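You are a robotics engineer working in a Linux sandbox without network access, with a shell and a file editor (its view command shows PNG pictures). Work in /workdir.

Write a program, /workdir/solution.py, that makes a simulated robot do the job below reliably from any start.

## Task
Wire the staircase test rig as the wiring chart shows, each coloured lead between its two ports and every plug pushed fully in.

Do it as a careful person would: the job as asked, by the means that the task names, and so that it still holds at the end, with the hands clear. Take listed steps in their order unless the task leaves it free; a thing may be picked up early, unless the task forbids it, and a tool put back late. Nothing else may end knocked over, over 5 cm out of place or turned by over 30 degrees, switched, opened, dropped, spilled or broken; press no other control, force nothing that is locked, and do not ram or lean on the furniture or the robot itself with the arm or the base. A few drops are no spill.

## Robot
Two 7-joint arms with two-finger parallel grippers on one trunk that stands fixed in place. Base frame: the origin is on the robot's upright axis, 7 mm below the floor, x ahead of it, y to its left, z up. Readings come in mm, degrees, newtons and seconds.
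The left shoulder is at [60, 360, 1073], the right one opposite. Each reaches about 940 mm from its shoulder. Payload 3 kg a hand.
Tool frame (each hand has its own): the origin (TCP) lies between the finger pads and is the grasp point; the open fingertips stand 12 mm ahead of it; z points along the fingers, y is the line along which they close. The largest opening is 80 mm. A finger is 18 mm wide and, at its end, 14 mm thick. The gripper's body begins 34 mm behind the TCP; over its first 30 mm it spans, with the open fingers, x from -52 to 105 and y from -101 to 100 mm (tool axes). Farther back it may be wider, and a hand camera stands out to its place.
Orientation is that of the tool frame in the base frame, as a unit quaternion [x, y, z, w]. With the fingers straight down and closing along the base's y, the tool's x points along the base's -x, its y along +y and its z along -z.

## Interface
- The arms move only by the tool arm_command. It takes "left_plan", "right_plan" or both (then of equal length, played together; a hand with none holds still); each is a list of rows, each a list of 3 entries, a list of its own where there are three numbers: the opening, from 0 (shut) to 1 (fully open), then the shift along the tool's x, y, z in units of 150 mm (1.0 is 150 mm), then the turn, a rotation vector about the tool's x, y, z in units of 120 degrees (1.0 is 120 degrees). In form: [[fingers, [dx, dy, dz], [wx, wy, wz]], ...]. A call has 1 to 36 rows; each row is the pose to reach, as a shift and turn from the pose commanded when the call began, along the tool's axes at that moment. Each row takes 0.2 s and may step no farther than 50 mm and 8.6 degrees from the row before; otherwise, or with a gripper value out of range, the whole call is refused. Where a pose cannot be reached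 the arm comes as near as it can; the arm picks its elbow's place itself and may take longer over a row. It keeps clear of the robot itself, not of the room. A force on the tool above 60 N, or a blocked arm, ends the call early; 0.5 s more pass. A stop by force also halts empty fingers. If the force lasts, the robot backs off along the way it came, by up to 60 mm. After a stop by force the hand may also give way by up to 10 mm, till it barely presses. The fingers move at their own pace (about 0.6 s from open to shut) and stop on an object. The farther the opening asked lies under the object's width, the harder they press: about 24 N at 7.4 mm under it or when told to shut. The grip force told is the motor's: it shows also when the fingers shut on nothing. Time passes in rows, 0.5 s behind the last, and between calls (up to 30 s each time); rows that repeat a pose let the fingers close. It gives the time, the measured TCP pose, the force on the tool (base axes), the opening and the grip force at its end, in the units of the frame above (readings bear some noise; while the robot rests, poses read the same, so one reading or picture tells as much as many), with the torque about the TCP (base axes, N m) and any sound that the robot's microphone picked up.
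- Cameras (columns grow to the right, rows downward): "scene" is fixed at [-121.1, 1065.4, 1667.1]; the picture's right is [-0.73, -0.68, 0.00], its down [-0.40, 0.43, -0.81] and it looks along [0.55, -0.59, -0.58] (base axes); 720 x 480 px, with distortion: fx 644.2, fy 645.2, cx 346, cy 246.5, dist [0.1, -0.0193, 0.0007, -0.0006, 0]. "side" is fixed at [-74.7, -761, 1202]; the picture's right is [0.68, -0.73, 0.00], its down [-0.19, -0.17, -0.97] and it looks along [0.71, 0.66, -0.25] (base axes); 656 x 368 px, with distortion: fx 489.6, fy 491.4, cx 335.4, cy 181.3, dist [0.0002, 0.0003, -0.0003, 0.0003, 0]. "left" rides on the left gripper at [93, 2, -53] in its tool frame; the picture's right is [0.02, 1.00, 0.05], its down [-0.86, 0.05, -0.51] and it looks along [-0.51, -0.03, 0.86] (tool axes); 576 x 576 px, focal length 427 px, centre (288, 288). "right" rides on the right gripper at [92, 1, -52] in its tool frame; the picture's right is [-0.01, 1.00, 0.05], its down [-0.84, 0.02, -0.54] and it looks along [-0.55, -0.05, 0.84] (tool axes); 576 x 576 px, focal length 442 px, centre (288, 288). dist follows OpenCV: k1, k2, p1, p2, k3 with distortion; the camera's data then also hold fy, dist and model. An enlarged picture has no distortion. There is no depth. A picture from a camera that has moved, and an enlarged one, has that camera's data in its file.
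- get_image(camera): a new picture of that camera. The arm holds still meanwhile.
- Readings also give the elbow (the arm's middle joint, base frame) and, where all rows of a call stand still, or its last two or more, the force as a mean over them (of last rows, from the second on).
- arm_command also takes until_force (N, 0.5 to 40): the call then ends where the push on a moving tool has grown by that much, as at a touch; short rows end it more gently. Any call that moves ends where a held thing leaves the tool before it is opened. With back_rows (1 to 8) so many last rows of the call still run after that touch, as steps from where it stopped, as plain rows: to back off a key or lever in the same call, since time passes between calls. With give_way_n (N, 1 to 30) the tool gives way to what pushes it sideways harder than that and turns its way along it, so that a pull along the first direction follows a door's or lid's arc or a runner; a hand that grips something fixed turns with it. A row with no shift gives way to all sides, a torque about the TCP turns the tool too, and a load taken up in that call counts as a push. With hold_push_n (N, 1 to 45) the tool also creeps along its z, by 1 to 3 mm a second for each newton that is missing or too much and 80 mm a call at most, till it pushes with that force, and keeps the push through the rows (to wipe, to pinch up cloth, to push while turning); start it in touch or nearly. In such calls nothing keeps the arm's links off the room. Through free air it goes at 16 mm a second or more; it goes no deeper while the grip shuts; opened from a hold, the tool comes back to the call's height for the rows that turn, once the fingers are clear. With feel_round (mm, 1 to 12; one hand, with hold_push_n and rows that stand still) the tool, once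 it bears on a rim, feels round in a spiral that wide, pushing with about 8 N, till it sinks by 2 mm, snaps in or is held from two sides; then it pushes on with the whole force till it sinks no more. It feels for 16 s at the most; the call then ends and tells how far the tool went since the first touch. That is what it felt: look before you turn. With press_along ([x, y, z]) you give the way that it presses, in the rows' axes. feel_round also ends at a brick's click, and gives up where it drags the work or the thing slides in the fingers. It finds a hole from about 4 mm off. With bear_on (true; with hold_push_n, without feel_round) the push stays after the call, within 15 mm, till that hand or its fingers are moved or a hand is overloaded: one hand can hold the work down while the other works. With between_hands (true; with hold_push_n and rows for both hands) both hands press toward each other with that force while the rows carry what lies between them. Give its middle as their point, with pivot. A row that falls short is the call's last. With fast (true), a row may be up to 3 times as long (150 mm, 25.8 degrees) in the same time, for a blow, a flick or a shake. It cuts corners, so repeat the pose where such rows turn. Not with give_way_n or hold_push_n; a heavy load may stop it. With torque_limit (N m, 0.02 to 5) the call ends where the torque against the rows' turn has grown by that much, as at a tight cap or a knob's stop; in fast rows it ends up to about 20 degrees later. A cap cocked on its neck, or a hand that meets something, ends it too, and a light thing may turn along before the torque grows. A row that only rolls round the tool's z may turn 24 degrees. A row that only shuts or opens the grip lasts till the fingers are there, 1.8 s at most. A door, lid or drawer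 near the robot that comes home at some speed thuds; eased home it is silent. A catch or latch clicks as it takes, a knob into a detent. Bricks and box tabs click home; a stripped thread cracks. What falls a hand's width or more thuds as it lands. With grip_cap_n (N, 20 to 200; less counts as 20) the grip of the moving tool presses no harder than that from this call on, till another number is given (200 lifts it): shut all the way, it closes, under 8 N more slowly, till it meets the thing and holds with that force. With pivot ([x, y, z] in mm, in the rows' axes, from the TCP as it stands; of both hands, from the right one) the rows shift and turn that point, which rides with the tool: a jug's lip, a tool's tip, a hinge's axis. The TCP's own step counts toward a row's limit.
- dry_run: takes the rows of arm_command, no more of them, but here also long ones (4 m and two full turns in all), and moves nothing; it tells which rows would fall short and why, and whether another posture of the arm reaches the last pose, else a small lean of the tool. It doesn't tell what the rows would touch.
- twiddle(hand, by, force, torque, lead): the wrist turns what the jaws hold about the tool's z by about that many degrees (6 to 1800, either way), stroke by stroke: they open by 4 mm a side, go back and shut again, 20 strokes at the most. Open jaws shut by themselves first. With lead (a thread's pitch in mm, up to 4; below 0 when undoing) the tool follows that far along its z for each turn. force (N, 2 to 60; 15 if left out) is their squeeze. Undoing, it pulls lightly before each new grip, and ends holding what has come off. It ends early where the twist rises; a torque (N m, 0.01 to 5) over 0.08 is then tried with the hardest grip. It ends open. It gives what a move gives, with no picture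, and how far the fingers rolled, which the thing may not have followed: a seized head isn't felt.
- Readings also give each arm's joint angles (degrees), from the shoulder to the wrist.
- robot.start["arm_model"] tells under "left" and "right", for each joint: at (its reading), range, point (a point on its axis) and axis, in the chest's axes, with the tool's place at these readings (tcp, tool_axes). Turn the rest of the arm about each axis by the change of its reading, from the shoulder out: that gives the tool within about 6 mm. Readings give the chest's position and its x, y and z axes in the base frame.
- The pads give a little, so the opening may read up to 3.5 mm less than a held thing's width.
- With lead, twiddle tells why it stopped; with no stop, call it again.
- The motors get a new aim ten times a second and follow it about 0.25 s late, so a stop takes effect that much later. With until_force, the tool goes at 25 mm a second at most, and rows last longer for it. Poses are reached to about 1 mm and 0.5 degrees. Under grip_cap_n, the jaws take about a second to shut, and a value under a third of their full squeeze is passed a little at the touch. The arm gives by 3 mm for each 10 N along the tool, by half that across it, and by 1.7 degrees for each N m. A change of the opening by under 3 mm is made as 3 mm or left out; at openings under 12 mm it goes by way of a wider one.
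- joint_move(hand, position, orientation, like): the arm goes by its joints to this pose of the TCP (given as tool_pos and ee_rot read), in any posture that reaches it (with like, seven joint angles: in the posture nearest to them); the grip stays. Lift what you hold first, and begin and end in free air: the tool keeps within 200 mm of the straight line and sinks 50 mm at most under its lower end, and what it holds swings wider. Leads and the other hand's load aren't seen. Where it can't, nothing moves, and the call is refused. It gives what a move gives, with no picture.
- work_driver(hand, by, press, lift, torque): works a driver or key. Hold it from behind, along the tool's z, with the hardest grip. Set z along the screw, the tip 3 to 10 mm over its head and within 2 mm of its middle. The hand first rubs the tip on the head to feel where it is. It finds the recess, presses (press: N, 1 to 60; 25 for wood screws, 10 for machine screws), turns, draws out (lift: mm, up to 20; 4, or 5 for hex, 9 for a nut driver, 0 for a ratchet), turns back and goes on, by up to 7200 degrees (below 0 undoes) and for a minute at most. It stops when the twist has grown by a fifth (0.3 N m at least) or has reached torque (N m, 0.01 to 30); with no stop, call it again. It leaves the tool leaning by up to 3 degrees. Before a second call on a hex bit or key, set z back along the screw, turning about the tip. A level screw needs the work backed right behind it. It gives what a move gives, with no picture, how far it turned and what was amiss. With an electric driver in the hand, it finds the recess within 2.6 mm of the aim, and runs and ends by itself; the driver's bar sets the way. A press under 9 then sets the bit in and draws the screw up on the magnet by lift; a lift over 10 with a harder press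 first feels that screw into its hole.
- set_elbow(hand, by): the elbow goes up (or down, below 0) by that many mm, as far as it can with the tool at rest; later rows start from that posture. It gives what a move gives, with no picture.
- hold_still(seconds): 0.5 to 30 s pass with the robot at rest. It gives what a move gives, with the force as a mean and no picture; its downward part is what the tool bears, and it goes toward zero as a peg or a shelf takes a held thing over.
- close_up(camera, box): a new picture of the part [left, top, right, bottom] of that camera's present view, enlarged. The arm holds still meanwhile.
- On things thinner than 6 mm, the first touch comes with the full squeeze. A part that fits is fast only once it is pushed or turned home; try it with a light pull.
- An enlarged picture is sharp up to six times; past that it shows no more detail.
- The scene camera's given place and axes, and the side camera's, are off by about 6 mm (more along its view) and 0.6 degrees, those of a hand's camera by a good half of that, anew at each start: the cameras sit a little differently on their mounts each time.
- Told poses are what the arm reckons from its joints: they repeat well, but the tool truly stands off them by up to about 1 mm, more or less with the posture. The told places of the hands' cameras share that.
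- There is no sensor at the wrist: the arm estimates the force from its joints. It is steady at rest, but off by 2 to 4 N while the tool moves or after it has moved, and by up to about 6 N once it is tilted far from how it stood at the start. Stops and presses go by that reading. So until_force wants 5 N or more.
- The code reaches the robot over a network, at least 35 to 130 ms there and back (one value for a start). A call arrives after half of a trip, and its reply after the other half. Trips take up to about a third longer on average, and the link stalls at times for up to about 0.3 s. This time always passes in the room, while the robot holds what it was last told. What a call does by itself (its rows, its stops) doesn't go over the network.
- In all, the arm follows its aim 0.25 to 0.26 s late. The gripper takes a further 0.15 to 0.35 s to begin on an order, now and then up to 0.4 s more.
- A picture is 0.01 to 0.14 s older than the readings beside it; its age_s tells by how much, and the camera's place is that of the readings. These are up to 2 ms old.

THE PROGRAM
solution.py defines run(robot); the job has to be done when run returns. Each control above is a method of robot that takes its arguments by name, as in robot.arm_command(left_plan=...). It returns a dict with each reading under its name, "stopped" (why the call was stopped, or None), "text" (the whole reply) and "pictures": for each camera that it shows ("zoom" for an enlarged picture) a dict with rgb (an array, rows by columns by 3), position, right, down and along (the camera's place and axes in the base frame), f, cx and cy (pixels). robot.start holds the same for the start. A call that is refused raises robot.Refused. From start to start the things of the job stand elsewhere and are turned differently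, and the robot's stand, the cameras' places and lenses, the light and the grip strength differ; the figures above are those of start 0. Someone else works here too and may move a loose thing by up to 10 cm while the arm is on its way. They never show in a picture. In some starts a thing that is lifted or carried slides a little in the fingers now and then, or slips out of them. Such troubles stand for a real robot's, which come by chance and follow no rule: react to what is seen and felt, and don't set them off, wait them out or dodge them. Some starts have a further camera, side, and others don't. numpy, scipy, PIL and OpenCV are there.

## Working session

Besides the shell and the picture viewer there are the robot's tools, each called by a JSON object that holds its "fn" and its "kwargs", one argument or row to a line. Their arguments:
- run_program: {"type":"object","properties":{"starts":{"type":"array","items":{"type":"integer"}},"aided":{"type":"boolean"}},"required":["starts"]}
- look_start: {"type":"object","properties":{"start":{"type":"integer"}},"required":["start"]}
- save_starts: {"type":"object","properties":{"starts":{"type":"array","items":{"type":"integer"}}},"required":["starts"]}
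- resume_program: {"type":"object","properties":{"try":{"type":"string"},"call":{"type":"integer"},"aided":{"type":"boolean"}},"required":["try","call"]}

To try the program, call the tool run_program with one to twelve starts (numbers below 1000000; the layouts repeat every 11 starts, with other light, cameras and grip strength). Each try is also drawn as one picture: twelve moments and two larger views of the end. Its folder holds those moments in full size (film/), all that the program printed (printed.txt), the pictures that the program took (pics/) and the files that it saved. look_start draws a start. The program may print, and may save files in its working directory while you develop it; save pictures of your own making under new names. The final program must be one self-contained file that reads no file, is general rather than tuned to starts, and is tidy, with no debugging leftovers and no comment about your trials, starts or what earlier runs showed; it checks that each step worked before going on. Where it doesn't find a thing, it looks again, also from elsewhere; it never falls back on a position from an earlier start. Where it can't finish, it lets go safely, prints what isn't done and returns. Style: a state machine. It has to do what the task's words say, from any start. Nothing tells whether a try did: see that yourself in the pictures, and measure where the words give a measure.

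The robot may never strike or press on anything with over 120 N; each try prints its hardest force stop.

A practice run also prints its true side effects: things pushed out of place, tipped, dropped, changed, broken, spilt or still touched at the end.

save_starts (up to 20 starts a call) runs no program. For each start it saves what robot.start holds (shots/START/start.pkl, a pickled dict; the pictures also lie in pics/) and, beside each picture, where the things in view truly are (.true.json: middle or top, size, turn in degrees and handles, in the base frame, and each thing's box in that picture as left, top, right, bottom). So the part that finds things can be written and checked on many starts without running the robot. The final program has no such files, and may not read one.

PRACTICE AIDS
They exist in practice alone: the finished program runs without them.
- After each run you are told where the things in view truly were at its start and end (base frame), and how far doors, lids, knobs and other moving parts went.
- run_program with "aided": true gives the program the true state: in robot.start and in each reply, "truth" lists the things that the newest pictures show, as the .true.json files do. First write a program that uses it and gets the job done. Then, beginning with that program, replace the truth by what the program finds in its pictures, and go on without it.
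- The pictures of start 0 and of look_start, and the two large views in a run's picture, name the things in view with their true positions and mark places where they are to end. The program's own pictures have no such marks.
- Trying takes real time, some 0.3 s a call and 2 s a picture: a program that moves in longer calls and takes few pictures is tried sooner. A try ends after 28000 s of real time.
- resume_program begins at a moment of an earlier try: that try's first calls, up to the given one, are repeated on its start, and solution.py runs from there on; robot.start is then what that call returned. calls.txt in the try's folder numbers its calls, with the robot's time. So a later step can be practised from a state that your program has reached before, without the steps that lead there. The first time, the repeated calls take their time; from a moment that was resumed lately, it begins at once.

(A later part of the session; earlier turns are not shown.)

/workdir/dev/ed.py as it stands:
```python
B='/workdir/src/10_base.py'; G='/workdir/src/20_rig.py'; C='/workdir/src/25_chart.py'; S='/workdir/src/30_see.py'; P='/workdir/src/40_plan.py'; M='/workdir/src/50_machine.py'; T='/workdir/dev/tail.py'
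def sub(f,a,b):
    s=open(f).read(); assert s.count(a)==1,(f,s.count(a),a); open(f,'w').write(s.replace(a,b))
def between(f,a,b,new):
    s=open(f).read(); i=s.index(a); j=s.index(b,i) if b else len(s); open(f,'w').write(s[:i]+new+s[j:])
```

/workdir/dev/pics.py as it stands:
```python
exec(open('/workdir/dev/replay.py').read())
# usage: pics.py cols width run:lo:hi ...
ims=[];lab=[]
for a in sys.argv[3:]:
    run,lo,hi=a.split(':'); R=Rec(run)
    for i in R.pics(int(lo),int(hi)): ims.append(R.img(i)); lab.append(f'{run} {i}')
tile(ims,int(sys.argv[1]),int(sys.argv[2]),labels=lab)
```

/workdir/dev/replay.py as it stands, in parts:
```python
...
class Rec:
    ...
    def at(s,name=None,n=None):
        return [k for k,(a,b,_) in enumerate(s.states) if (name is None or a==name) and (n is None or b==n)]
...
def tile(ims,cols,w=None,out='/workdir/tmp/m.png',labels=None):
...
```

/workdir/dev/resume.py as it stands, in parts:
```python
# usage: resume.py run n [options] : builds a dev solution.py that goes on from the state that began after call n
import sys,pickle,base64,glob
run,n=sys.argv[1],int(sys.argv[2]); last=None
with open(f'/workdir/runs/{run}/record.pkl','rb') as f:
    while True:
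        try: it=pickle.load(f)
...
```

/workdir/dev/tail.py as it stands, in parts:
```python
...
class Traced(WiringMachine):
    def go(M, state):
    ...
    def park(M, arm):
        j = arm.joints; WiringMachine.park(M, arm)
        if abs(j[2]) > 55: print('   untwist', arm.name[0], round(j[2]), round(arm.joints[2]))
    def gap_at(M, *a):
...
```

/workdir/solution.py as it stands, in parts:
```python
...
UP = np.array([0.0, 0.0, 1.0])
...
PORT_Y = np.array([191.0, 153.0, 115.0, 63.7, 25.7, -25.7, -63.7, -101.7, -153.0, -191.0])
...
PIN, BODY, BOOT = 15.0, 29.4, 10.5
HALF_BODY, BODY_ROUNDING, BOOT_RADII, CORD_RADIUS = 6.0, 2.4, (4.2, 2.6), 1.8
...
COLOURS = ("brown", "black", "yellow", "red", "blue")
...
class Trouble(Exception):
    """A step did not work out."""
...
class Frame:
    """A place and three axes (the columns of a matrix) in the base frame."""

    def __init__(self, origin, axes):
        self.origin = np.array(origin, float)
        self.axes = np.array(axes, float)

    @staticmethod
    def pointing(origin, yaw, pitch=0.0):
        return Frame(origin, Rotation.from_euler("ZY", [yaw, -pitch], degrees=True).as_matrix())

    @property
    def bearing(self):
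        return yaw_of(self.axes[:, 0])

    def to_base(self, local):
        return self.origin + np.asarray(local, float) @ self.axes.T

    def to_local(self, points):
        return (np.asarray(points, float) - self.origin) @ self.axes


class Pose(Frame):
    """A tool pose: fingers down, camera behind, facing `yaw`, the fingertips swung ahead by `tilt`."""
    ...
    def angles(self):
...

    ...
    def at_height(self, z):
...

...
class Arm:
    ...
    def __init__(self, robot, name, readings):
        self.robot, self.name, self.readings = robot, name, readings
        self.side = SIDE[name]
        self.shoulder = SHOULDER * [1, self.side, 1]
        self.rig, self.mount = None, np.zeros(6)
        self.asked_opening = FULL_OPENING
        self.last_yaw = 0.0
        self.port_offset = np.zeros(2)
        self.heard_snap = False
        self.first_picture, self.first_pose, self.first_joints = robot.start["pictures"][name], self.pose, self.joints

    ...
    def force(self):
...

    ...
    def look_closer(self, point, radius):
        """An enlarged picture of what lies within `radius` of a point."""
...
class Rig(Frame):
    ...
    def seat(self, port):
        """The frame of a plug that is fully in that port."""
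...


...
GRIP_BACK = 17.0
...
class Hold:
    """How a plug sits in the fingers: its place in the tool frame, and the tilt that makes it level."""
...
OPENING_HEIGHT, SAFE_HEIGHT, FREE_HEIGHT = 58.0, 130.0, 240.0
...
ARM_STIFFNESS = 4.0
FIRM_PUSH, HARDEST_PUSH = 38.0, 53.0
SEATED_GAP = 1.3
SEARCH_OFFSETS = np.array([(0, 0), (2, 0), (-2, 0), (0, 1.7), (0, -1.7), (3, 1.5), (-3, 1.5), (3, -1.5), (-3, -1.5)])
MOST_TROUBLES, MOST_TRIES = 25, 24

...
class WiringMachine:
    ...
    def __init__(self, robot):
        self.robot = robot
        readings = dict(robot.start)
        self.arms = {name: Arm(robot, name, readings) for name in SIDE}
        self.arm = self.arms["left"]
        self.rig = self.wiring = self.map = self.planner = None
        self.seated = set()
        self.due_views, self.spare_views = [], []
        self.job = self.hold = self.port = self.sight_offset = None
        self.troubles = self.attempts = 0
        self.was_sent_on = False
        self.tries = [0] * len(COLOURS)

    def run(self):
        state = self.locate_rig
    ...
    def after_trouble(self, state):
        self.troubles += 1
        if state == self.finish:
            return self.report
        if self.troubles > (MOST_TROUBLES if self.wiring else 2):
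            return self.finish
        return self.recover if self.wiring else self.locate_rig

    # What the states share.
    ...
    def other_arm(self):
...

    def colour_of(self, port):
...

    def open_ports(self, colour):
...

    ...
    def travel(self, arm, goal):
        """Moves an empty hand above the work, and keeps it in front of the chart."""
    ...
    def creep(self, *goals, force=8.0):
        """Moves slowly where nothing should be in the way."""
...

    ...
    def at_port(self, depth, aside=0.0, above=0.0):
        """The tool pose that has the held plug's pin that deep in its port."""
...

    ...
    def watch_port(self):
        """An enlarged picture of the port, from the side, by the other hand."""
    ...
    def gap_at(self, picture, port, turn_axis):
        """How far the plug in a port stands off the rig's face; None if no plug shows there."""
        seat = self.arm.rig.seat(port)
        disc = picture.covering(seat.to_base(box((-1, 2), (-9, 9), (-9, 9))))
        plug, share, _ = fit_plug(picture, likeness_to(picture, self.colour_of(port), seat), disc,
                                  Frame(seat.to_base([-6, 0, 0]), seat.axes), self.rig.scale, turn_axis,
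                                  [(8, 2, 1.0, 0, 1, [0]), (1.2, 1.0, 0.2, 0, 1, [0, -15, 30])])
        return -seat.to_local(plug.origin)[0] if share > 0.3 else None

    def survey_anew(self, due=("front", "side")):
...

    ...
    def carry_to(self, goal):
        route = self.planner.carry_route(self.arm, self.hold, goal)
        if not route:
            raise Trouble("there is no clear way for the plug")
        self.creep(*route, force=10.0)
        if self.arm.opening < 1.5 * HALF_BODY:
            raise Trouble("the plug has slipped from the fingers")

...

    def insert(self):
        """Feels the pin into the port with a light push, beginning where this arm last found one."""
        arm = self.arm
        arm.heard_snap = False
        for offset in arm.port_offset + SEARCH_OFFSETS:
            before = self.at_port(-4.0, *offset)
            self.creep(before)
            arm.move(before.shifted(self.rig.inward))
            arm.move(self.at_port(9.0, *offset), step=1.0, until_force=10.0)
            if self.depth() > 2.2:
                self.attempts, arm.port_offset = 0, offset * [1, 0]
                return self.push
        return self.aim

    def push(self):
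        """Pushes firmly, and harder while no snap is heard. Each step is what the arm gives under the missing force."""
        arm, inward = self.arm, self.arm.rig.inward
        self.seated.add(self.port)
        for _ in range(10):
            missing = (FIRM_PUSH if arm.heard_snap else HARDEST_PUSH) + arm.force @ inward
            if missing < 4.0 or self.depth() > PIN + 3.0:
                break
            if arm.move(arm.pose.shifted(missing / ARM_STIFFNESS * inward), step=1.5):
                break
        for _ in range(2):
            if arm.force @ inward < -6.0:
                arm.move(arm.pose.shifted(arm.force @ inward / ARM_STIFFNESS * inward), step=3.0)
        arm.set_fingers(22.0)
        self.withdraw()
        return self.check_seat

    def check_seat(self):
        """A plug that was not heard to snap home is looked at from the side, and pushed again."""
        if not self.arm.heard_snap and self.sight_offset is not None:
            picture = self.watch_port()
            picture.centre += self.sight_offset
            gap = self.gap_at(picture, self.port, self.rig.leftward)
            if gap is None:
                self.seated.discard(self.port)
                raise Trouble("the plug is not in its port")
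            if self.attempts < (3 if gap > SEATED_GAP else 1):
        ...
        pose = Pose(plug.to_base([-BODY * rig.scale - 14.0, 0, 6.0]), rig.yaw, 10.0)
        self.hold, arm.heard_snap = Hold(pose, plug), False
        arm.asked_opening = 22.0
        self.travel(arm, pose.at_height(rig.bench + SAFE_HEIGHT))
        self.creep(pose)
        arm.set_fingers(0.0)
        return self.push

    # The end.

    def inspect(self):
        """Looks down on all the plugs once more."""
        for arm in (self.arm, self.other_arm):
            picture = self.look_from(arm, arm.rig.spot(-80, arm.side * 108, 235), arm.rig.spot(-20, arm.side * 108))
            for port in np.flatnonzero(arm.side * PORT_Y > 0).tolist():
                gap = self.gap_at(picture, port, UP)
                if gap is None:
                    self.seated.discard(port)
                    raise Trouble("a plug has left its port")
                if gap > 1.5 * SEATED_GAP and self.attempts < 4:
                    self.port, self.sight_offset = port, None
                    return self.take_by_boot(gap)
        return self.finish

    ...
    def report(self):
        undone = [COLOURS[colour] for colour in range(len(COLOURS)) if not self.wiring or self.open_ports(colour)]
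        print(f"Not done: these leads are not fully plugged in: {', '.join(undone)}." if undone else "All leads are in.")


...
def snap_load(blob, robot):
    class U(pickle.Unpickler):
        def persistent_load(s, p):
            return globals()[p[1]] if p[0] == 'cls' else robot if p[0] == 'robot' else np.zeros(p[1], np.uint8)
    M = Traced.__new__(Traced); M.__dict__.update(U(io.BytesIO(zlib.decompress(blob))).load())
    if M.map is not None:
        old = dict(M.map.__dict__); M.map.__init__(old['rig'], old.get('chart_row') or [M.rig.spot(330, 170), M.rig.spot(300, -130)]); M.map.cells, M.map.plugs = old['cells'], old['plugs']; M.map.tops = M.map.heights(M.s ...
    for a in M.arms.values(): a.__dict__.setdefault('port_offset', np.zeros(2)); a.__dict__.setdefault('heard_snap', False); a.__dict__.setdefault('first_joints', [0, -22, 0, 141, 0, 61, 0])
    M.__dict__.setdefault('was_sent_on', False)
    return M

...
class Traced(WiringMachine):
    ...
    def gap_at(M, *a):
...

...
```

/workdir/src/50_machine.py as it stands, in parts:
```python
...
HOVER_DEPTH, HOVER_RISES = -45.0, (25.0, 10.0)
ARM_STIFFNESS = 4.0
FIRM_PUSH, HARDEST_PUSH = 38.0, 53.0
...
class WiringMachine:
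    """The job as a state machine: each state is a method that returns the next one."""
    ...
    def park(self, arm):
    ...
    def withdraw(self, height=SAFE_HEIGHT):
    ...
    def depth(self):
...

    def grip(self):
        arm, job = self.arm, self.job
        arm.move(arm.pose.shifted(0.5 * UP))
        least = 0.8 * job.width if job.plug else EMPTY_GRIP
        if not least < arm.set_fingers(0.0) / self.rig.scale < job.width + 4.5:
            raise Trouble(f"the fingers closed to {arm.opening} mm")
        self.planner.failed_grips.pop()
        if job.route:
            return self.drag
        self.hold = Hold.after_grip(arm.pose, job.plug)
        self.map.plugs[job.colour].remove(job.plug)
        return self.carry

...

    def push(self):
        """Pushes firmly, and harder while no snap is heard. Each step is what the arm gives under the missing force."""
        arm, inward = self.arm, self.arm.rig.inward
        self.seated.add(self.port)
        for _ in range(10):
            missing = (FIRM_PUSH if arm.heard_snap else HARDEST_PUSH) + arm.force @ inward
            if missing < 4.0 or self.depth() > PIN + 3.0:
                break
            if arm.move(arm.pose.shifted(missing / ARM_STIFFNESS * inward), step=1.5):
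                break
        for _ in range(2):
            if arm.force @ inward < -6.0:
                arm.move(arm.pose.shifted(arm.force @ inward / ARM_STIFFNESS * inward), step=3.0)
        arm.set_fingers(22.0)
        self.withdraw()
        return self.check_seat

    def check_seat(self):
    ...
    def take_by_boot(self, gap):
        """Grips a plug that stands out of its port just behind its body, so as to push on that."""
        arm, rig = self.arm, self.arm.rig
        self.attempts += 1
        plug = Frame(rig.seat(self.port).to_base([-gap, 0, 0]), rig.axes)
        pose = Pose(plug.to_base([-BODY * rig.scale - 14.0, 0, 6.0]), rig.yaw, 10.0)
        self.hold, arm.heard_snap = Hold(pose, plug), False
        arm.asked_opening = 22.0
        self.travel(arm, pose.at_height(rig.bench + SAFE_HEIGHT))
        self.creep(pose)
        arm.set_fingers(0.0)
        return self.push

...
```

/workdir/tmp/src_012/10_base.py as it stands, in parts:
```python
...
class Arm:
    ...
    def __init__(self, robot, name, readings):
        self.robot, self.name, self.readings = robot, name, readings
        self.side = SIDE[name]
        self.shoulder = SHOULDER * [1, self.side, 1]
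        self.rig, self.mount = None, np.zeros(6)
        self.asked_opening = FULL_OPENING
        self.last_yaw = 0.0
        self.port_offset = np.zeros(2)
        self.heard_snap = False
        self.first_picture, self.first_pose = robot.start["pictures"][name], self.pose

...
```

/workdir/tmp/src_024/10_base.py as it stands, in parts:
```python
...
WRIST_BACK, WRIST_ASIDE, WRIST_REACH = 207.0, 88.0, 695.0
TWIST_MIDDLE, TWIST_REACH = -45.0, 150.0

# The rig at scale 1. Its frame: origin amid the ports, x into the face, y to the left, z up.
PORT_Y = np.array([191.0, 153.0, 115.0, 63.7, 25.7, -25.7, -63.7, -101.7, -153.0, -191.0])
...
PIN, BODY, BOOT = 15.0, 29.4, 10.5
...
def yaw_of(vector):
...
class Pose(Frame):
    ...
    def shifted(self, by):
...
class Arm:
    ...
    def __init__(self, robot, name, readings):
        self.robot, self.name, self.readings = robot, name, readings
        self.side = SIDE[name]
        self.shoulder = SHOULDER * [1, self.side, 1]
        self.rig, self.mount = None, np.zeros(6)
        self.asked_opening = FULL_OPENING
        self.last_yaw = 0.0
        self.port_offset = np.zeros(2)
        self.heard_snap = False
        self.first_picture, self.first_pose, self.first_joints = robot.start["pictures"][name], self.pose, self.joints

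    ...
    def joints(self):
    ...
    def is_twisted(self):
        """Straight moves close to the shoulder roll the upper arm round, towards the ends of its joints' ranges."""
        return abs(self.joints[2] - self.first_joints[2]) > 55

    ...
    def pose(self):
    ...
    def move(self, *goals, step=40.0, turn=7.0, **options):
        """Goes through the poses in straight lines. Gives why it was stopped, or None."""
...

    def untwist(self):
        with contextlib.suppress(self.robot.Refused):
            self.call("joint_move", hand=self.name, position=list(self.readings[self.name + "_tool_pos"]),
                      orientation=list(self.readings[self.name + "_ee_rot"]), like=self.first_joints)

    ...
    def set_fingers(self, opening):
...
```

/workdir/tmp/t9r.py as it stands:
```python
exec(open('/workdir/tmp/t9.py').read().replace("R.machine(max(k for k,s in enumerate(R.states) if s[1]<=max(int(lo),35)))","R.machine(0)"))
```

```bash
cd /workdir && python3 - <<'E'
exec(open('/workdir/dev/ed.py').read())
between(M,"    def push(self):","        arm.set_fingers(22.0)\n        self.withdraw()",'''    def push(self):
        """Pushes firmly, and harder while no snap is heard; then eases off and lets go.

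        Each step is what the arm gives under the force that is amiss, also sideways: that keeps the push straight.
        """
        arm, rig = self.arm, self.arm.rig
        self.seated.add(self.port)
        for _ in range(10):
            amiss = arm.force @ rig.axes + [FIRM_PUSH if arm.heard_snap else HARDEST_PUSH, 0, 0]
            if (amiss[0] if arm.heard_snap else np.abs(amiss).max()) < 3.5 or self.depth() > PIN + 3.0:
                break
            if arm.move(arm.pose.shifted(rig.axes @ (amiss / ARM_STIFFNESS)), step=1.5):
                break
        for _ in range(3):
            if np.linalg.norm(arm.force) > 7.0:
                arm.move(arm.pose.shifted(rig.axes @ (arm.force @ rig.axes / ARM_STIFFNESS)), step=3.0)
''')
sub(M,"ARM_STIFFNESS = 4.0","ARM_STIFFNESS = np.array([4.0, 6.0, 5.0])")
E
python3 dev/resume.py 024_start61 260 "DEV_CLOCK=545"
```

```text
push 260
```

{"fn": "resume_program", "kwargs": {
  "try": "024_start61",
  "call": 260
}}

```text
start 61: the program ran to its end; ended at 553 s after 15 calls; force stops 0; side effects: none; picture: runs/025_start61/film.png
truly, at the start (base frame, mm): brown test lead middle [647.0, 179.0, 734.0]; brown plug middle [729.0, 254.0, 737.0], turned -59.0 degrees; brown plug middle [752.0, 217.0, 737.0], turned -59.0 degrees; black test lead middle [624.0, 445.0, 734.0]; black plug middle [734.0, 456.0, 737.0], turned -96.0 degrees; black plug middle [729.0, 412.0, 737.0], turned -96.0 degrees; yellow test lead middle [762.0, 284.0, 734.0]; yellow plug middle [856.0, 320.0, 737.0], turned -64.0 degrees; yellow plug middle [875.0, 280.0, 737.0], turned -64.0 degrees; red test lead middle [663.0, -282.0, 734.0]; red plug middle [762.0, -331.0, 737.0], turned -128.0 degrees; red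 plug middle [735.0, -366.0, 737.0], turned -128.0 degrees; blue test lead middle [779.0, -437.0, 734.0]; blue plug middle [887.0, -460.0, 737.0], turned -113.0 degrees; blue plug middle [870.0, -501.0, 737.0], turned -113.0 degrees; left test rig rocker middle [774.0, 79.0, 807.0], turned to -6.0 degrees (shut -6.0, open 6.0)
truly, at the end (base frame, mm): brown test lead middle [618.0, -5.0, 755.0]; brown plug middle [716.0, -8.0, 759.0], turned -90.0 degrees; brown plug middle [716.0, 42.0, 759.0], turned -90.0 degrees; black test lead middle [645.0, 10.0, 751.0]; black plug middle [716.0, -95.0, 759.0], turned -90.0 degrees; black plug middle [716.0, 116.0, 759.0], turned -90.0 degrees; yellow test lead middle [628.0, -24.0, 761.0]; yellow plug middle [712.0, -132.0, 758.0], turned -90.0 degrees; yellow plug middle [716.0, 79.0, 759.0], turned -89.0 degrees; red test lead middle [663.0, -282.0, 734.0]; red plug middle [762.0, -331.0, 737.0], turned -128.0 degrees; red plug middle [735.0, -366.0, 737.0], turned -128.0 degrees; blue test lead middle [779.0, -437.0, 734.0]; blue plug middle [887.0, -460.0, 737.0], turned -113.0 degrees; blue plug middle [870.0, -501.0, 737.0], turned -113.0 degrees; right test rig rocker middle [774.0, -133.0, 807.0], turned to -6.0 degrees (shut -6.0, open 6.0)
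truly, parts that move: left test rig rocker turns from -6 (shut) to 6 (open) degrees: -6 at the start, -6 to -6 on the way, -6 at the end; right test rig rocker turns from -6 (shut) to 6 (open) degrees: -6 at the start, -6 to -6 on the way, -6 at the end
```

```bash
cd /workdir && python3 tmp/t9r.py 025_start61:0:22 | sed -E 's/\[[-0-9, ]{20,}\]//'; python3 dev/log.py 025_start61
```

```text
0 l [-27, -63, 36] [1, 17, 0] F [-30, 11, 4] 10.9  
1 l [-26, -63, 36] [0, 17, 0] F [-40, 8, 5] 10.9  
2 l [-25, -63, 37] [0, 16, 0] F [-46, 10, 5] 10.9  
3 l [-24, -63, 37] [0, 16, 0] F [-47, 7, 3] 10.9  
4 l [-24, -63, 37] [0, 16, 0] F [-50, 5, 3] 10.9  
5 l [-24, -63, 37] [0, 16, 0] F [-48, 4, 2] 10.9  
6 l [-23, -62, 37] [0, 16, 0] F [-50, 3, 2] 10.9  
7 l [-23, -62, 37] [0, 16, 0] F [-51, 2, 2] 10.9  
8 l [-23, -62, 37] [0, 16, -1] F [-10, -14, -8] 10.9  
9 l [-23, -62, 37] [0, 17, 0] F [-6, -12, -7] 10.9  
10 l [-23, -62, 37] [0, 17, 0] F [-6, -8, -4] 10.9  
11 l [-23, -62, 37] [0, 16, 0] F [-1, 0, -1] 21.9  
12 l [-20, -59, 59] [0, 18, 0] F [-2, 1, -3] 21.9  
13 l [-20, -59, 59] [0, 18, 0] F [-1, 1, -3] 80.1  
14 l [-20, -58, 131] [0, 18, 0] F [-1, 0, -1] 80.1  
== 025_start61  DEV STOP real 23
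```

```bash
cd /workdir && python3 dev/resume.py 024_start61 260 "DEV_CLOCK=545" && cat >> solution.py <<'E'

def say(M, what):
    A = M.arm; print(what, round(M.depth(), 1), (M.rig.axes.T @ (A.pose.origin - M.at_port(0).origin))[1:].round(1), A.pose.angles.round(1), A.force.round(), np.round(A.readings['left_wrist_torque'], 2), A.heard_snap)
def shot(M, name):
    p = M.other_arm.look_closer(M.other_arm.rig.seat(M.port).to_base([-12, 0, 0]), 30); cv2.imwrite(name + '.png', p.rgb[::-1, ::-1, ::-1])
def go(M, state):
    A = M.arm; inw = A.rig.inward
    def push():
        for _ in range(4):
            if A.heard_snap: break
            A.move(A.pose.shifted((53 + A.force @ inw) / 4 * inw), step=1.5); say(M, ' push')
        for _ in range(2): A.move(A.pose.shifted((A.force @ inw) / 4 * inw), step=3)
    say(M, 'start'); shot(M, 'a0'); push(); shot(M, 'a1')
    for k, (back, off) in enumerate(((4, 0), (-4, -1.2), (-4, 0.5))):
        if A.heard_snap: break
        for _ in range(5):
            if M.depth() < back + 1: break
            A.move(A.pose.shifted((back - M.depth()) * inw), step=1.5); say(M, ' pull')
        shot(M, f'a{2 + 2 * k}')
        if back < 0:
            A.move(M.at_port(-4, 0, off)); A.move(M.at_port(9.0, 0, off), step=1.0, until_force=10.0); say(M, 'insert')
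        push(); shot(M, f'a{3 + 2 * k}')
Traced.go = go
E
```

```text
push 260
```

{"fn": "resume_program", "kwargs": {
  "try": "024_start61",
  "call": 260
}}

```text
start 61: the program ran to its end; ended at 555 s after 19 calls; force stops 0; side effects: sr yellow a is still touched; picture: runs/026_start61/film.png
truly, at the start (base frame, mm): brown test lead middle [647.0, 179.0, 734.0]; brown plug middle [729.0, 254.0, 737.0], turned -59.0 degrees; brown plug middle [752.0, 217.0, 737.0], turned -59.0 degrees; black test lead middle [624.0, 445.0, 734.0]; black plug middle [734.0, 456.0, 737.0], turned -96.0 degrees; black plug middle [729.0, 412.0, 737.0], turned -96.0 degrees; yellow test lead middle [762.0, 284.0, 734.0]; yellow plug middle [856.0, 320.0, 737.0], turned -64.0 degrees; yellow plug middle [875.0, 280.0, 737.0], turned -64.0 degrees; red test lead middle [663.0, -282.0, 734.0]; red plug middle [762.0, -331.0, 737.0], turned -128.0 degrees; red plug middle [735.0, -366.0, 737.0], turned -128.0 degrees; blue test lead middle [779.0, -437.0, 734.0]; blue plug middle [887.0, -460.0, 737.0], turned -113.0 degrees; blue plug middle [870.0, -501.0, 737.0], turned -113.0 degrees; left test rig rocker middle [774.0, 79.0, 807.0], turned to -6.0 degrees (shut -6.0, open 6.0)
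truly, at the end (base frame, mm): brown test lead middle [619.0, -6.0, 755.0]; brown plug middle [716.0, -8.0, 759.0], turned -90.0 degrees; brown plug middle [716.0, 42.0, 759.0], turned -90.0 degrees; black test lead middle [645.0, 10.0, 751.0]; black plug middle [716.0, -95.0, 759.0], turned -90.0 degrees; black plug middle [716.0, 116.0, 759.0], turned -90.0 degrees; yellow test lead middle [630.0, -25.0, 761.0]; yellow plug middle [716.0, -133.0, 758.0], turned -90.0 degrees; yellow plug middle [716.0, 79.0, 759.0], turned -89.0 degrees; red test lead middle [663.0, -282.0, 734.0]; red plug middle [762.0, -331.0, 737.0], turned -128.0 degrees; red plug middle [735.0, -366.0, 737.0], turned -128.0 degrees; blue test lead middle [779.0, -437.0, 734.0]; blue plug middle [887.0, -460.0, 737.0], turned -113.0 degrees; blue plug middle [870.0, -501.0, 737.0], turned -113.0 degrees; right test rig rocker middle [774.0, -133.0, 807.0], turned to -6.0 degrees (shut -6.0, open 6.0)
truly, parts that move: left test rig rocker turns from -6 (shut) to 6 (open) degrees: -6 at the start, -6 to -6 on the way, -6 at the end; right test rig rocker turns from -6 (shut) to 6 (open) degrees: -6 at the start, -6 to -6 on the way, -6 at the end
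```

```bash
cd /workdir && grep -v '^ *$' runs/026_start61/printed.txt | sed -E 's/ +/ /g'; python3 -c "
exec(open('/workdir/dev/replay.py').read())
f=sorted(glob.glob('runs/026_start61/a?.png')); tile([cv2.imread(x) for x in f],4,380,labels=[x[-6:] for x in f])"
```

```text
start 3.8 [ 0.3 -1.1] [ 0.3 17.8 0.2] [-2. 0. -2.] [0.05 0.1 0.11] False
 push 8.1 [ 0. -0.6] [ 0.6 17.2 0.3] [-28. 9. 2.] [0.3 0.05 0.43] False
 push 9.2 [-0.2 -0.5] [ 0.8 16.7 0.6] [-46. 16. 8.] [0.31 0.34 0.59] False
 push 10.0 [-0.3 -0.4] [ 0.8 16.4 0.6] [-49. 16. 8.] [0.26 0.33 0.58] False
 push 10.0 [-0.3 -0.3] [ 0.8 16.4 0.7] [-50. 17. 9.] [0.21 0.32 0.58] False
 pull 9.9 [ 0. -0.4] [ 0.5 17.1 -0.4] [16. -9. -6.] [-0.04 0.57 0.31] False
 pull 9.7 [ 0.6 -0.2] [ 0.1 18.1 -0.7] [ 33. -15. -10.] [-0.01 0.4 0.08] False
 pull -6.2 [ 0.5 -0.2] [ 0.3 18.1 -0.1] [-1. 0. -1.] [ 0.11 -0.16 0.16] False
 push 3.6 [ 0.4 -0.5] [ 0.3 17.8 -0.1] [-8. 2. 1.] [ 0.08 -0.2 0.44] False
 push 9.1 [0. 0.2] [ 0.6 17.4 0.3] [-27. 10. 6.] [0.11 0.07 0.48] False
 push 12.0 [-0.1 0.4] [ 0.6 16.9 0.4] [-40. 14. 9.] [0.25 0.09 0.41] False
 push 14.9 [0. 0.5] [ 0.5 16.9 0.5] [-41. 15. 10.] [0.19 0.08 0.35] True
real 38
```

View /workdir/tmp/m.png

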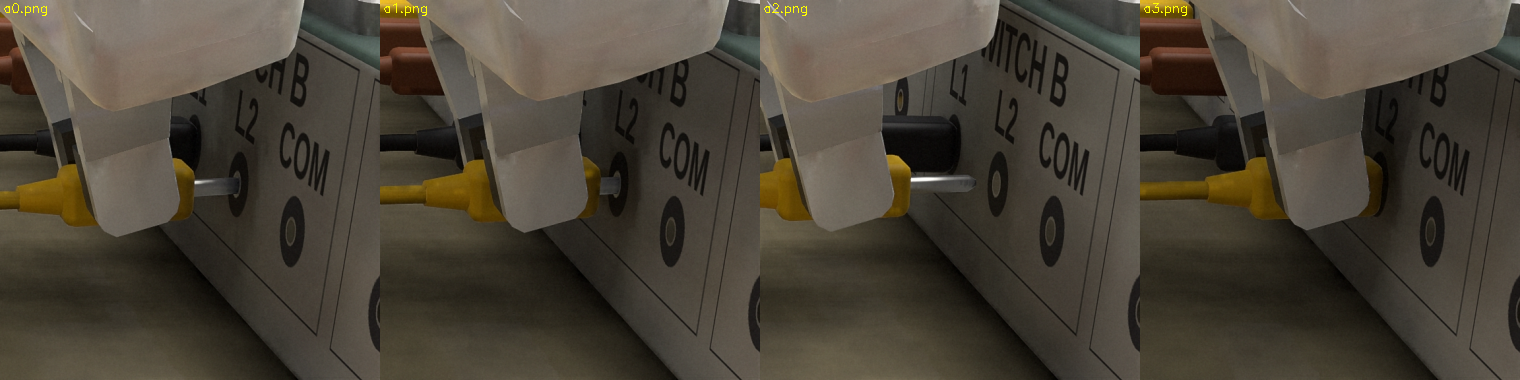

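```bash
cd /workdir && python3 - <<'E'
import re,glob,numpy as np
v=np.array([[float(x) for x in m] for f in glob.glob('/workdir/runs/024_*/printed.txt')+glob.glob('/workdir/runs/013_*/printed.txt') for m in re.findall(r'insert port.*\n.*push depth ([-\d.]+) off \[ *([-\d.]+) +([-\d.]+) *\]',open(f).read())])
print(len(v)); print(np.percentile(v,[0,2,10,50,90,98,100],axis=0).T.round(1))
exec(open('/workdir/dev/ed.py').read())
sub(M,"ARM_STIFFNESS = np.array([4.0, 6.0, 5.0])","ARM_STIFFNESS = 4.0")
between(M,"    def insert(self):","    # The end.",'''    def insert(self):
        """Feels the pin into the port with a light push, beginning where this arm last found one."""
        arm = self.arm
        rise = ENTRY_RISES[self.pushes[self.port] % len(ENTRY_RISES)]
        for aside, above in SEARCH_OFFSETS + [arm.port_offset, rise]:
            before = self.at_port(-4.0, aside, above)
            self.creep(before)
            arm.move(before.shifted(self.rig.inward))
            arm.heard_snap = False
            arm.move(self.at_port(9.0, aside, above), step=1.0, until_force=10.0)
            if self.depth() > 2.2:
                arm.port_offset = aside
                return self.push
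        return self.aim

    def push(self):
        """Pushes firmly, and harder while no snap is heard. Each step is what the arm gives under the missing force."""
        arm, inward = self.arm, self.arm.rig.inward
        self.seated.add(self.port)
        self.pushes[self.port] += 1
        for _ in range(10):
            missing = (FIRM_PUSH if arm.heard_snap else HARDEST_PUSH) + arm.force @ inward
            if missing < 4.0 or self.depth() > PIN + 3.0:
                break
            if arm.move(arm.pose.shifted(missing / ARM_STIFFNESS * inward), step=1.5):
                break
        has_jammed = not arm.heard_snap and self.depth() < PIN - 2.5
        return self.pull_out if has_jammed and arm.holds_plug and self.pushes[self.port] < MOST_PUSHES else self.release

    def pull_out(self):
        """Draws a plug that has jammed part way in straight out again."""
        arm, inward = self.arm, self.arm.rig.inward
        for _ in range(8):
            missing = HARDEST_PULL - arm.force @ inward
            if missing < 4.0 or arm.move(arm.pose.shifted(-min(missing / ARM_STIFFNESS, 7.0) * inward), step=1.5):
                break
            if not arm.holds_plug:
                break
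            if self.depth() < 0 and arm.force @ inward < 7.0:
                self.seated.discard(self.port)
                self.attempts = 0
                self.creep(self.at_port(-12.0))
                return self.aim
        return self.release

    def release(self):
        arm, inward = self.arm, self.arm.rig.inward
        for _ in range(2):
            if abs(arm.force @ inward) > 6.0:
                arm.move(arm.pose.shifted(arm.force @ inward / ARM_STIFFNESS * inward), step=3.0)
        arm.set_fingers(22.0)
        self.withdraw()
        return self.check_seat

    def check_seat(self):
        """A plug that was not heard to snap home is looked at from the side, and pushed again."""
        if not self.arm.heard_snap and self.sight_offset is not None:
            picture = self.watch_port()
            picture.centre += self.sight_offset
            gap = self.gap_at(picture, self.port, self.rig.leftward)
            if self.pushes[self.port] < (MOST_PUSHES if gap > SEATED_GAP else 2):
                return self.take_again
        self.tries[self.colour_of(self.port)] = 0
        return self.survey_anew()

    def take_again(self):
        """Grips a plug that stands out of its port: just behind its body, so as to push on that, or by the body."""
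        arm, rig = self.arm, self.arm.rig
        plug = Frame(rig.seat(self.port).to_base([-self.gaps[self.port], 0, 0]), rig.axes)
        back, tilt = (BODY * rig.scale + 14.0, 10.0) if self.pushes[self.port] % 3 else (GRIP_BACK, 18.0)
        pose = Pose(plug.to_base([-back, 0, 6.0]), rig.yaw, tilt)
        self.hold, self.gaps[self.port], arm.heard_snap = Hold(pose, plug), 0.0, False
        arm.asked_opening = 22.0
        self.travel(arm, pose.at_height(rig.bench + SAFE_HEIGHT))
        self.creep(pose)
        arm.set_fingers(0.0)
        return self.push

''')
between(M,"                gap = self.gap_at(picture, port, UP)","        return self.finish\n\n    def recover",'''                if self.gap_at(picture, port, UP) > LOOSE_GAP and self.pushes[port] < MOST_PUSHES + 2:
                    self.port, self.sight_offset = port, None
                    return self.take_again
''')
between(M,'''        """How far the plug in a port stands off''',"        seat = self.arm.rig.seat(port)",'''        """Measures how far the plug in a port stands off the rig's face."""\n''')
sub(M,"        return -seat.to_local(plug.origin)[0] if share > 0.3 else None\n",'''        if share < 0.3:
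            self.seated.discard(port)
            raise Trouble("a plug is not in its port")
        self.gaps[port] = -seat.to_local(plug.origin)[0]
        return self.gaps[port]
''')
between(M,"        undone = [","        print(f\"Not done",'''        undone = [name for colour, name in enumerate(COLOURS)
                  if not self.wiring or self.open_ports(colour) or self.gaps[self.wiring[colour]].max() > LOOSE_GAP]
''')
sub(M,"SEATED_GAP = 1.3\n","SEATED_GAP, LOOSE_GAP = 1.3, 2.0\nENTRY_RISES = (0.0, 0.8, -0.6)\n")
sub(M,"FIRM_PUSH, HARDEST_PUSH = 38.0, 53.0","FIRM_PUSH, HARDEST_PUSH, HARDEST_PULL = 38.0, 53.0, 50.0")
sub(M,"MOST_TROUBLES, MOST_TRIES = 25, 24","MOST_TROUBLES, MOST_TRIES, MOST_PUSHES = 25, 24, 7")
sub(M,"        self.tries = [0] * len(COLOURS)\n","        self.tries = [0] * len(COLOURS)\n        self.pushes, self.gaps = [0] * len(PORT_Y), np.zeros(len(PORT_Y))\n")
sub(M,"        if self.arm.opening < 1.5 * HALF_BODY:","        if not self.arm.holds_plug:")
sub(B,"        self.port_offset = np.zeros(2)","        self.port_offset = 0.0")
sub(B,"""    @property
    def force(self):""","""    @property
    def holds_plug(self):
        return self.asked_opening == 0 and self.opening > 1.5 * HALF_BODY

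    @property
    def force(self):""")
sub(T,"a.__dict__.setdefault('port_offset', np.zeros(2));","a.port_offset = float(np.ravel(a.__dict__.get('port_offset', 0))[0]);")
sub(T,"    M.__dict__.setdefault('was_sent_on', False)","    M.__dict__.setdefault('was_sent_on', False); M.__dict__.setdefault('pushes', [0] * 10); M.__dict__.setdefault('gaps', np.zeros(10))")
E
python3 dev/resume.py 024_start61 260 "DEV_CLOCK=580"; python3 -m pyflakes solution.py
```

```text
238
[[ 2.8  3.7  4.2  7.3  8.4  8.9  9.3]
 [-1.9 -1.5 -0.8  0.1  0.7  1.1  1.3]
 [-1.5 -1.  -0.5 -0.1  0.4  0.6  1.1]]
push 260
python3.13: No module named pyflakes
```

{"fn": "resume_program", "kwargs": {
  "try": "024_start61",
  "call": 260
}}

```text
start 61: the program ran to its end; ended at 583 s after 32 calls; force stops 0; side effects: none; picture: runs/027_start61/film.png
truly, at the start (base frame, mm): brown test lead middle [647.0, 179.0, 734.0]; brown plug middle [729.0, 254.0, 737.0], turned -59.0 degrees; brown plug middle [752.0, 217.0, 737.0], turned -59.0 degrees; black test lead middle [624.0, 445.0, 734.0]; black plug middle [734.0, 456.0, 737.0], turned -96.0 degrees; black plug middle [729.0, 412.0, 737.0], turned -96.0 degrees; yellow test lead middle [762.0, 284.0, 734.0]; yellow plug middle [856.0, 320.0, 737.0], turned -64.0 degrees; yellow plug middle [875.0, 280.0, 737.0], turned -64.0 degrees; red test lead middle [663.0, -282.0, 734.0]; red plug middle [762.0, -331.0, 737.0], turned -128.0 degrees; red plug middle [735.0, -366.0, 737.0], turned -128.0 degrees; blue test lead middle [779.0, -437.0, 734.0]; blue plug middle [887.0, -460.0, 737.0], turned -113.0 degrees; blue plug middle [870.0, -501.0, 737.0], turned -113.0 degrees; left test rig rocker middle [774.0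, 79.0, 807.0], turned to -6.0 degrees (shut -6.0, open 6.0)
truly, at the end (base frame, mm): brown test lead middle [618.0, -8.0, 756.0]; brown plug middle [716.0, -8.0, 759.0], turned -90.0 degrees; brown plug middle [716.0, 42.0, 759.0], turned -90.0 degrees; black test lead middle [644.0, 10.0, 753.0]; black plug middle [716.0, -95.0, 759.0], turned -90.0 degrees; black plug middle [716.0, 116.0, 759.0], turned -90.0 degrees; yellow test lead middle [630.0, -26.0, 761.0]; yellow plug middle [716.0, -133.0, 759.0], turned -90.0 degrees; yellow plug middle [716.0, 79.0, 759.0], turned -89.0 degrees; red test lead middle [663.0, -282.0, 734.0]; red plug middle [762.0, -331.0, 737.0], turned -128.0 degrees; red plug middle [735.0, -366.0, 737.0], turned -128.0 degrees; blue test lead middle [779.0, -437.0, 734.0]; blue plug middle [887.0, -460.0, 737.0], turned -113.0 degrees; blue plug middle [870.0, -501.0, 737.0], turned -113.0 degrees; right test rig rocker middle [774.0, -133.0, 807.0], turned to -6.0 degrees (shut -6.0, open 6.0)
truly, parts that move: left test rig rocker turns from -6 (shut) to 6 (open) degrees: -6 at the start, -6 to -6 on the way, -6 at the end; right test rig rocker turns from -6 (shut) to 6 (open) degrees: -6 at the start, -6 to -6 on the way, -6 at the end
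```

```bash
cd /workdir && python3 tmp/t9r.py 027_start61:3:26 | sed -E 's/\[[-0-9, ]{20,}\]//' | cut -c1-80; python3 dev/log.py 027_start61
```

```text
3 l [-25, -63, 36] [1, 17, 0] F [-26, 6, 2] 10.9  
4 l [-25, -63, 36] [1, 17, 0] F [-4, -2, -2] 10.9  
5 l [-25, -63, 36] [1, 17, 0] F [18, -11, -8] 10.9  
6 l [-26, -62, 36] [0, 18, -1] F [36, -15, -12] 10.9  
7 l [-41, -63, 37] [0, 18, 0] F [-1, 1, -2] 10.9  
8 l [-47, -63, 36] [0, 18, 0] F [0, 0, -2] 10.9  
9 l [-79, -62, 62] [0, 18, 0] F [0, 0, -2] 10.9  
11 l [-79, -63, 48] [0, 18, 0] F [-2, 0, 0] 10.9  
13 l [-38, -62, 39] [0, 15, 0] F [-1, 0, -1] 10.9  
14 l [-36, -63, 39] [0, 15, 0] F [-1, 0, -1] 10.9  
15 l [-30, -63, 39] [0, 15, 0] F [-2, 0, -1] 10.9  in row 12 (left hand): the fo
16 l [-23, -63, 39] [1, 14, 1] F [-21, 10, 4] 10.9  
17 l [-19, -63, 39] [0, 14, 1] F [-35, 14, 8] 10.9  heard: snap
18 l [-19, -63, 38] [0, 15, 0] F [-7, 4, 1] 10.9  
19 l [-19, -63, 38] [0, 15, 0] F [-3, 3, 0] 10.9  
20 l [-20, -64, 39] [0, 15, 0] F [0, -1, 0] 21.9  
21 l [-19, -64, 58] [0, 15, 0] F [-1, 1, -2] 21.9  
22 l [-19, -64, 58] [0, 15, 0] F [0, 1, -2] 80.1  
23 l [-20, -64, 131] [0, 15, 0] F [-2, 0, -2] 80.1  
24 r [-277, -400, 320] [0, 0, 0] F [-1, -1, -1] 80.1  
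25 l [-145, 94, 294] [0, -12, 0] F [-1, -1, 0] 80.1  
== 027_start61  pull_out@263  P6t14 release@278 ; 289 red cR [-123 -169] [53 0] o18 -> [-225 -390] 120 DEV STOP real 71
```

```bash
cd /workdir && python3 - <<'E'
exec(open('/workdir/dev/ed.py').read())
sub(M,"        self.hold, self.gaps[self.port], arm.heard_snap = Hold(pose, plug), 0.0, False","        self.hold, arm.heard_snap = Hold(pose, plug), False")
sub(M,"        if not self.arm.heard_snap and self.sight_offset is not None:\n","        if self.arm.heard_snap:\n            self.gaps[self.port] = 0.0\n        elif self.sight_offset is not None:\n")
sub(B,"self.first_picture, self.first_pose, self.first_joints = robot.start[\"pictures\"][name], self.pose, self.joints","self.first_picture, self.first_pose = robot.start[\"pictures\"][name], self.pose")
between(B,"    @property\n    def joints(self):","    @property\n    def is_twisted","")
sub(B,"abs(self.joints[2] - self.first_joints[2]) > 55",'abs(self.readings[self.name + "_joint angles"][2]) > 55')
sub(B,"""    def untwist(self):
""","""    def untwist(self):
        swing = yaw_of(self.pose.origin - self.shoulder)
""")
sub(B,"like=self.first_joints)","like=[swing, *ELBOW_UP, swing])")
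sub(B,"TWIST_MIDDLE, TWIST_REACH = -45.0, 150.0\n","TWIST_MIDDLE, TWIST_REACH = -45.0, 150.0\nELBOW_UP = (-20.0, 0.0, 140.0, 0.0, 60.0)\n")
sub(T,"j = arm.joints; WiringMachine.park(M, arm)","j = arm.readings[arm.name + '_joint angles']; WiringMachine.park(M, arm)")
sub(T,"round(arm.joints[2])","round(arm.readings[arm.name + '_joint angles'][2])")
E
python3 dev/pics.py 5 384 024_start56:72:79 024_start56:88:100 024_start56:122:127 024_start56:154:159
```

```text
(no output)
```

View /workdir/tmp/m.png

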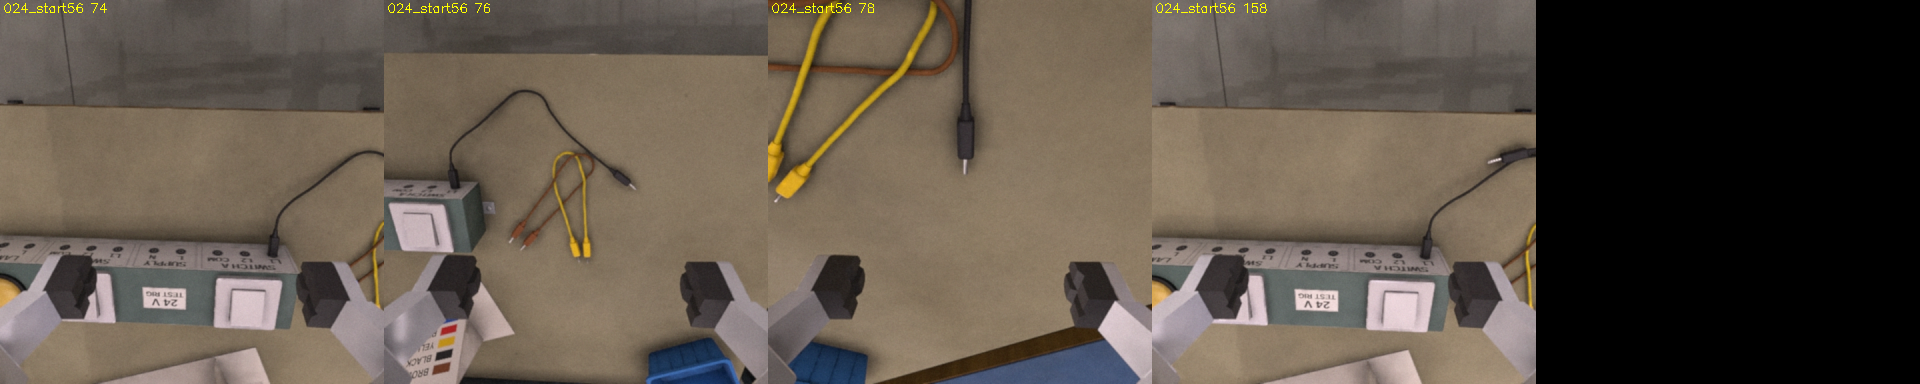

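```bash
cd /workdir && python3 tmp/t9.py 024_start56:84:108 024_start56:116:140 | sed -E 's/\[[-0-9, ]{20,}\]//' | cut -c1-75; cat > tmp/t19.py <<'E'
exec(open('/workdir/dev/replay.py').read())
for run in sys.argv[1:]:
    R=Rec(run); out=[]
    for k in R.at('drag'):
        seq=[]
        for i in range(R.states[k][1],R.states[k+1][1]):
            n,kw,r=R.calls[i]; h='left' if 'left_plan' in kw else 'right'
            if len(kw[h+'_plan'])==1 and kw[h+'_plan'][0][0]==0 and R.calls[i-1][1][h+'_plan'][0][0]>0: seq.append(r[h+'_opening'])
        out.append(f'{R.states[k][1]}:{seq}')
    print(run,*out,'thuds',[i for i,c in enumerate(R.calls) if 'thud' in str(c[2].get('heard') if isinstance(c[2],dict) else '')])
E
python3 tmp/t19.py $(ls runs | grep ^024)
```

```text
84 l [-11, 453, 12] [51, 0, 0] F [2, -1, 1] 11.8  
85 l [-157, 324, 27] [79, 0, 0] F [0, 2, -1] 11.8  
86 l [-156, 323, 12] [79, 0, 0] F [1, 0, 2] 11.8  
87 l [-156, 323, 12] [79, 0, 0] F [1, 0, 2] 11.8  
88 l [-156, 323, 12] [79, 0, 0] F [0, 0, 2] 31.7  
89 l [-157, 324, 57] [79, 0, 0] F [0, 1, 0] 31.7  
90 l [-156, 323, 57] [79, 0, 0] F [1, 1, -1] 12.2  
91 l [-156, 323, 13] [79, 0, 0] F [0, 1, 1] 12.2  
92 l [-156, 323, 12] [79, 0, 0] F [0, 1, 1] 32.0  
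93 l [-157, 323, 58] [79, 0, 0] F [1, 1, 1] 32.0  
94 l [-157, 323, 58] [79, 0, 0] F [0, 1, 1] 12.2  
95 l [-156, 323, 13] [79, 0, 0] F [1, 0, 1] 12.2  
96 l [-156, 323, 12] [79, 0, 0] F [1, 0, 1] 32.0  
97 l [-156, 323, 57] [79, 0, 0] F [1, 0, 0] 32.0  
98 l [-156, 323, 57] [79, 0, 0] F [1, -1, 0] 12.2  
99 l [-156, 323, 12] [79, 0, 0] F [2, 0, 2] 12.2  
100 l [-156, 323, 12] [79, 0, 0] F [2, -1, 2] 32.0  
101 l [-156, 323, 58] [79, 0, 0] F [1, 1, 0] 32.0  
102 l [-156, 323, 58] [79, 0, 0] F [1, 1, 0] 12.2  
103 l [-156, 323, 58] [79, 0, 0] F [1, 1, 0] 80.0  
104 l [-156, 323, 130] [79, 0, 0] F [1, 0, 2] 80.0  
105 l [-149, 89, 281] [-2, -16, 0] F [2, 2, 1] 80.0  heard: thud
107 l [-96, 400, 347] [-1, -13, 0] F [1, -1, 0] 80.0  
116 l [-154, 201, 12] [-16, 0, 0] F [0, 1, 1] 2.9  
117 l [-119, 352, 26] [-15, 0, 0] F [1, -3, 1] 2.9  
118 l [-118, 352, 12] [-15, 0, 0] F [0, 0, 1] 2.9  
119 l [-119, 352, 12] [-15, 0, 0] F [0, 0, 0] 2.9  
120 l [-119, 352, 12] [-15, 0, 0] F [0, 0, 0] 22.7  
121 l [-119, 353, 58] [-15, 0, 0] F [2, 1, 0] 22.7  
122 l [-119, 353, 58] [-15, 0, 0] F [2, 0, 0] 3.2  
123 l [-118, 352, 12] [-15, 0, 0] F [1, 0, 0] 3.2  
124 l [-118, 352, 12] [-15, 0, 0] F [1, 0, 1] 23.0  
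125 l [-118, 352, 58] [-15, 0, 0] F [1, 1, -2] 23.0  
126 l [-118, 352, 58] [-15, 0, 0] F [2, 1, -1] 2.9  
127 l [-118, 352, 12] [-15, 0, 0] F [2, 1, 2] 2.9  
128 l [-118, 353, 12] [-15, 0, 0] F [0, 1, 1] 22.7  
129 l [-119, 353, 58] [-15, 0, 0] F [2, 1, 0] 22.7  
130 l [-119, 353, 58] [-15, 0, 0] F [2, 0, 0] 3.2  
131 l [-118, 352, 12] [-15, 0, 0] F [2, -1, 3] 3.2  
132 l [-119, 352, 12] [-15, 0, 0] F [0, -2, 2] 23.0  
133 l [-119, 352, 58] [-15, 0, 0] F [1, 1, 0] 23.0  
134 l [-119, 352, 58] [-15, 0, 0] F [1, 1, 0] 3.2  
135 l [-119, 352, 58] [-15, 0, 0] F [1, 2, 0] 80.0  
136 l [-119, 353, 130] [-15, 0, 0] F [1, 1, -1] 80.0  
137 l [-149, 89, 282] [-1, -16, 0] F [1, 2, 0] 80.0  
139 l [-94, 400, 345] [-2, -13, 0] F [1, 0, -2] 80.0  
024_start55 117:[0.0] 202:[0.0] 347:[0.0] thuds []
024_start56 85:[12.2, 12.2, 12.2, 12.2] 117:[3.2, 2.9, 3.2, 3.2] 149:[0.0] 183:[0.0] 276:[3.2, 0.0] 302:[] 324:[0.0] 484:[0.0] 567:[0.0] thuds [105]
024_start57 83:[0.0] 136:[0.0] 216:[0.0] 266:[0.0] 319:[0.0] 339:[0.0] 448:[0.0] thuds []
024_start58 116:[0.0] 197:[0.0] 217:[0.0] 300:[0.0] 390:[0.0] thuds []
024_start59 118:[0.0] 172:[0.0] 225:[0.0] 308:[0.0] 394:[0.0] thuds []
024_start60 58:[0.0] 143:[0.0] 226:[0.0] 279:[0.0] 401:[0.0] 421:[0.0] thuds []
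024_start61 117:[0.0] 230:[0.0] 322:[0.0] 403:[0.0] thuds []
024_start62 146:[0.0] 199:[0.0] 349:[0.0] thuds []
024_start63 85:[0.0] 139:[0.0] 185:[0.0] 269:[0.0] 415:[0.0] thuds []
024_start64 53:[0.0] 104:[0.0] 158:[0.0] 239:[0.0] 290:[0.0] 342:[0.0] 422:[0.0] thuds []
024_start65 179:[0.0] 325:[0.0] thuds []
024_start68 83:[0.0] 136:[0.0] 221:[0.0] 271:[0.0] 325:[0.0] 436:[0.0] thuds []
```

```bash
cd /workdir && python3 - <<'E'
exec(open('/workdir/dev/ed.py').read())
sub(M,"""    def grip(self):
        arm, job = self.arm, self.job
        arm.move(arm.pose.shifted(0.5 * UP))
""","""    def grip(self):
        \"\"\"A plug that is to be laid down again stands out below the fingertips, so that it can be set on the bench.\"\"\"
        arm, job = self.arm, self.job
        arm.move(arm.pose.shifted((4.5 if job.plug and job.route else 0.5) * UP))
""")
E
grep -m3 "\] grip" runs/024_start56/printed.txt; python3 dev/resume.py 024_start56 83 "DEV_CLOCK=200"
```

```text
[52 78s] grip 
[83 144s] grip 
[115 210s] grip 
grip 83
```

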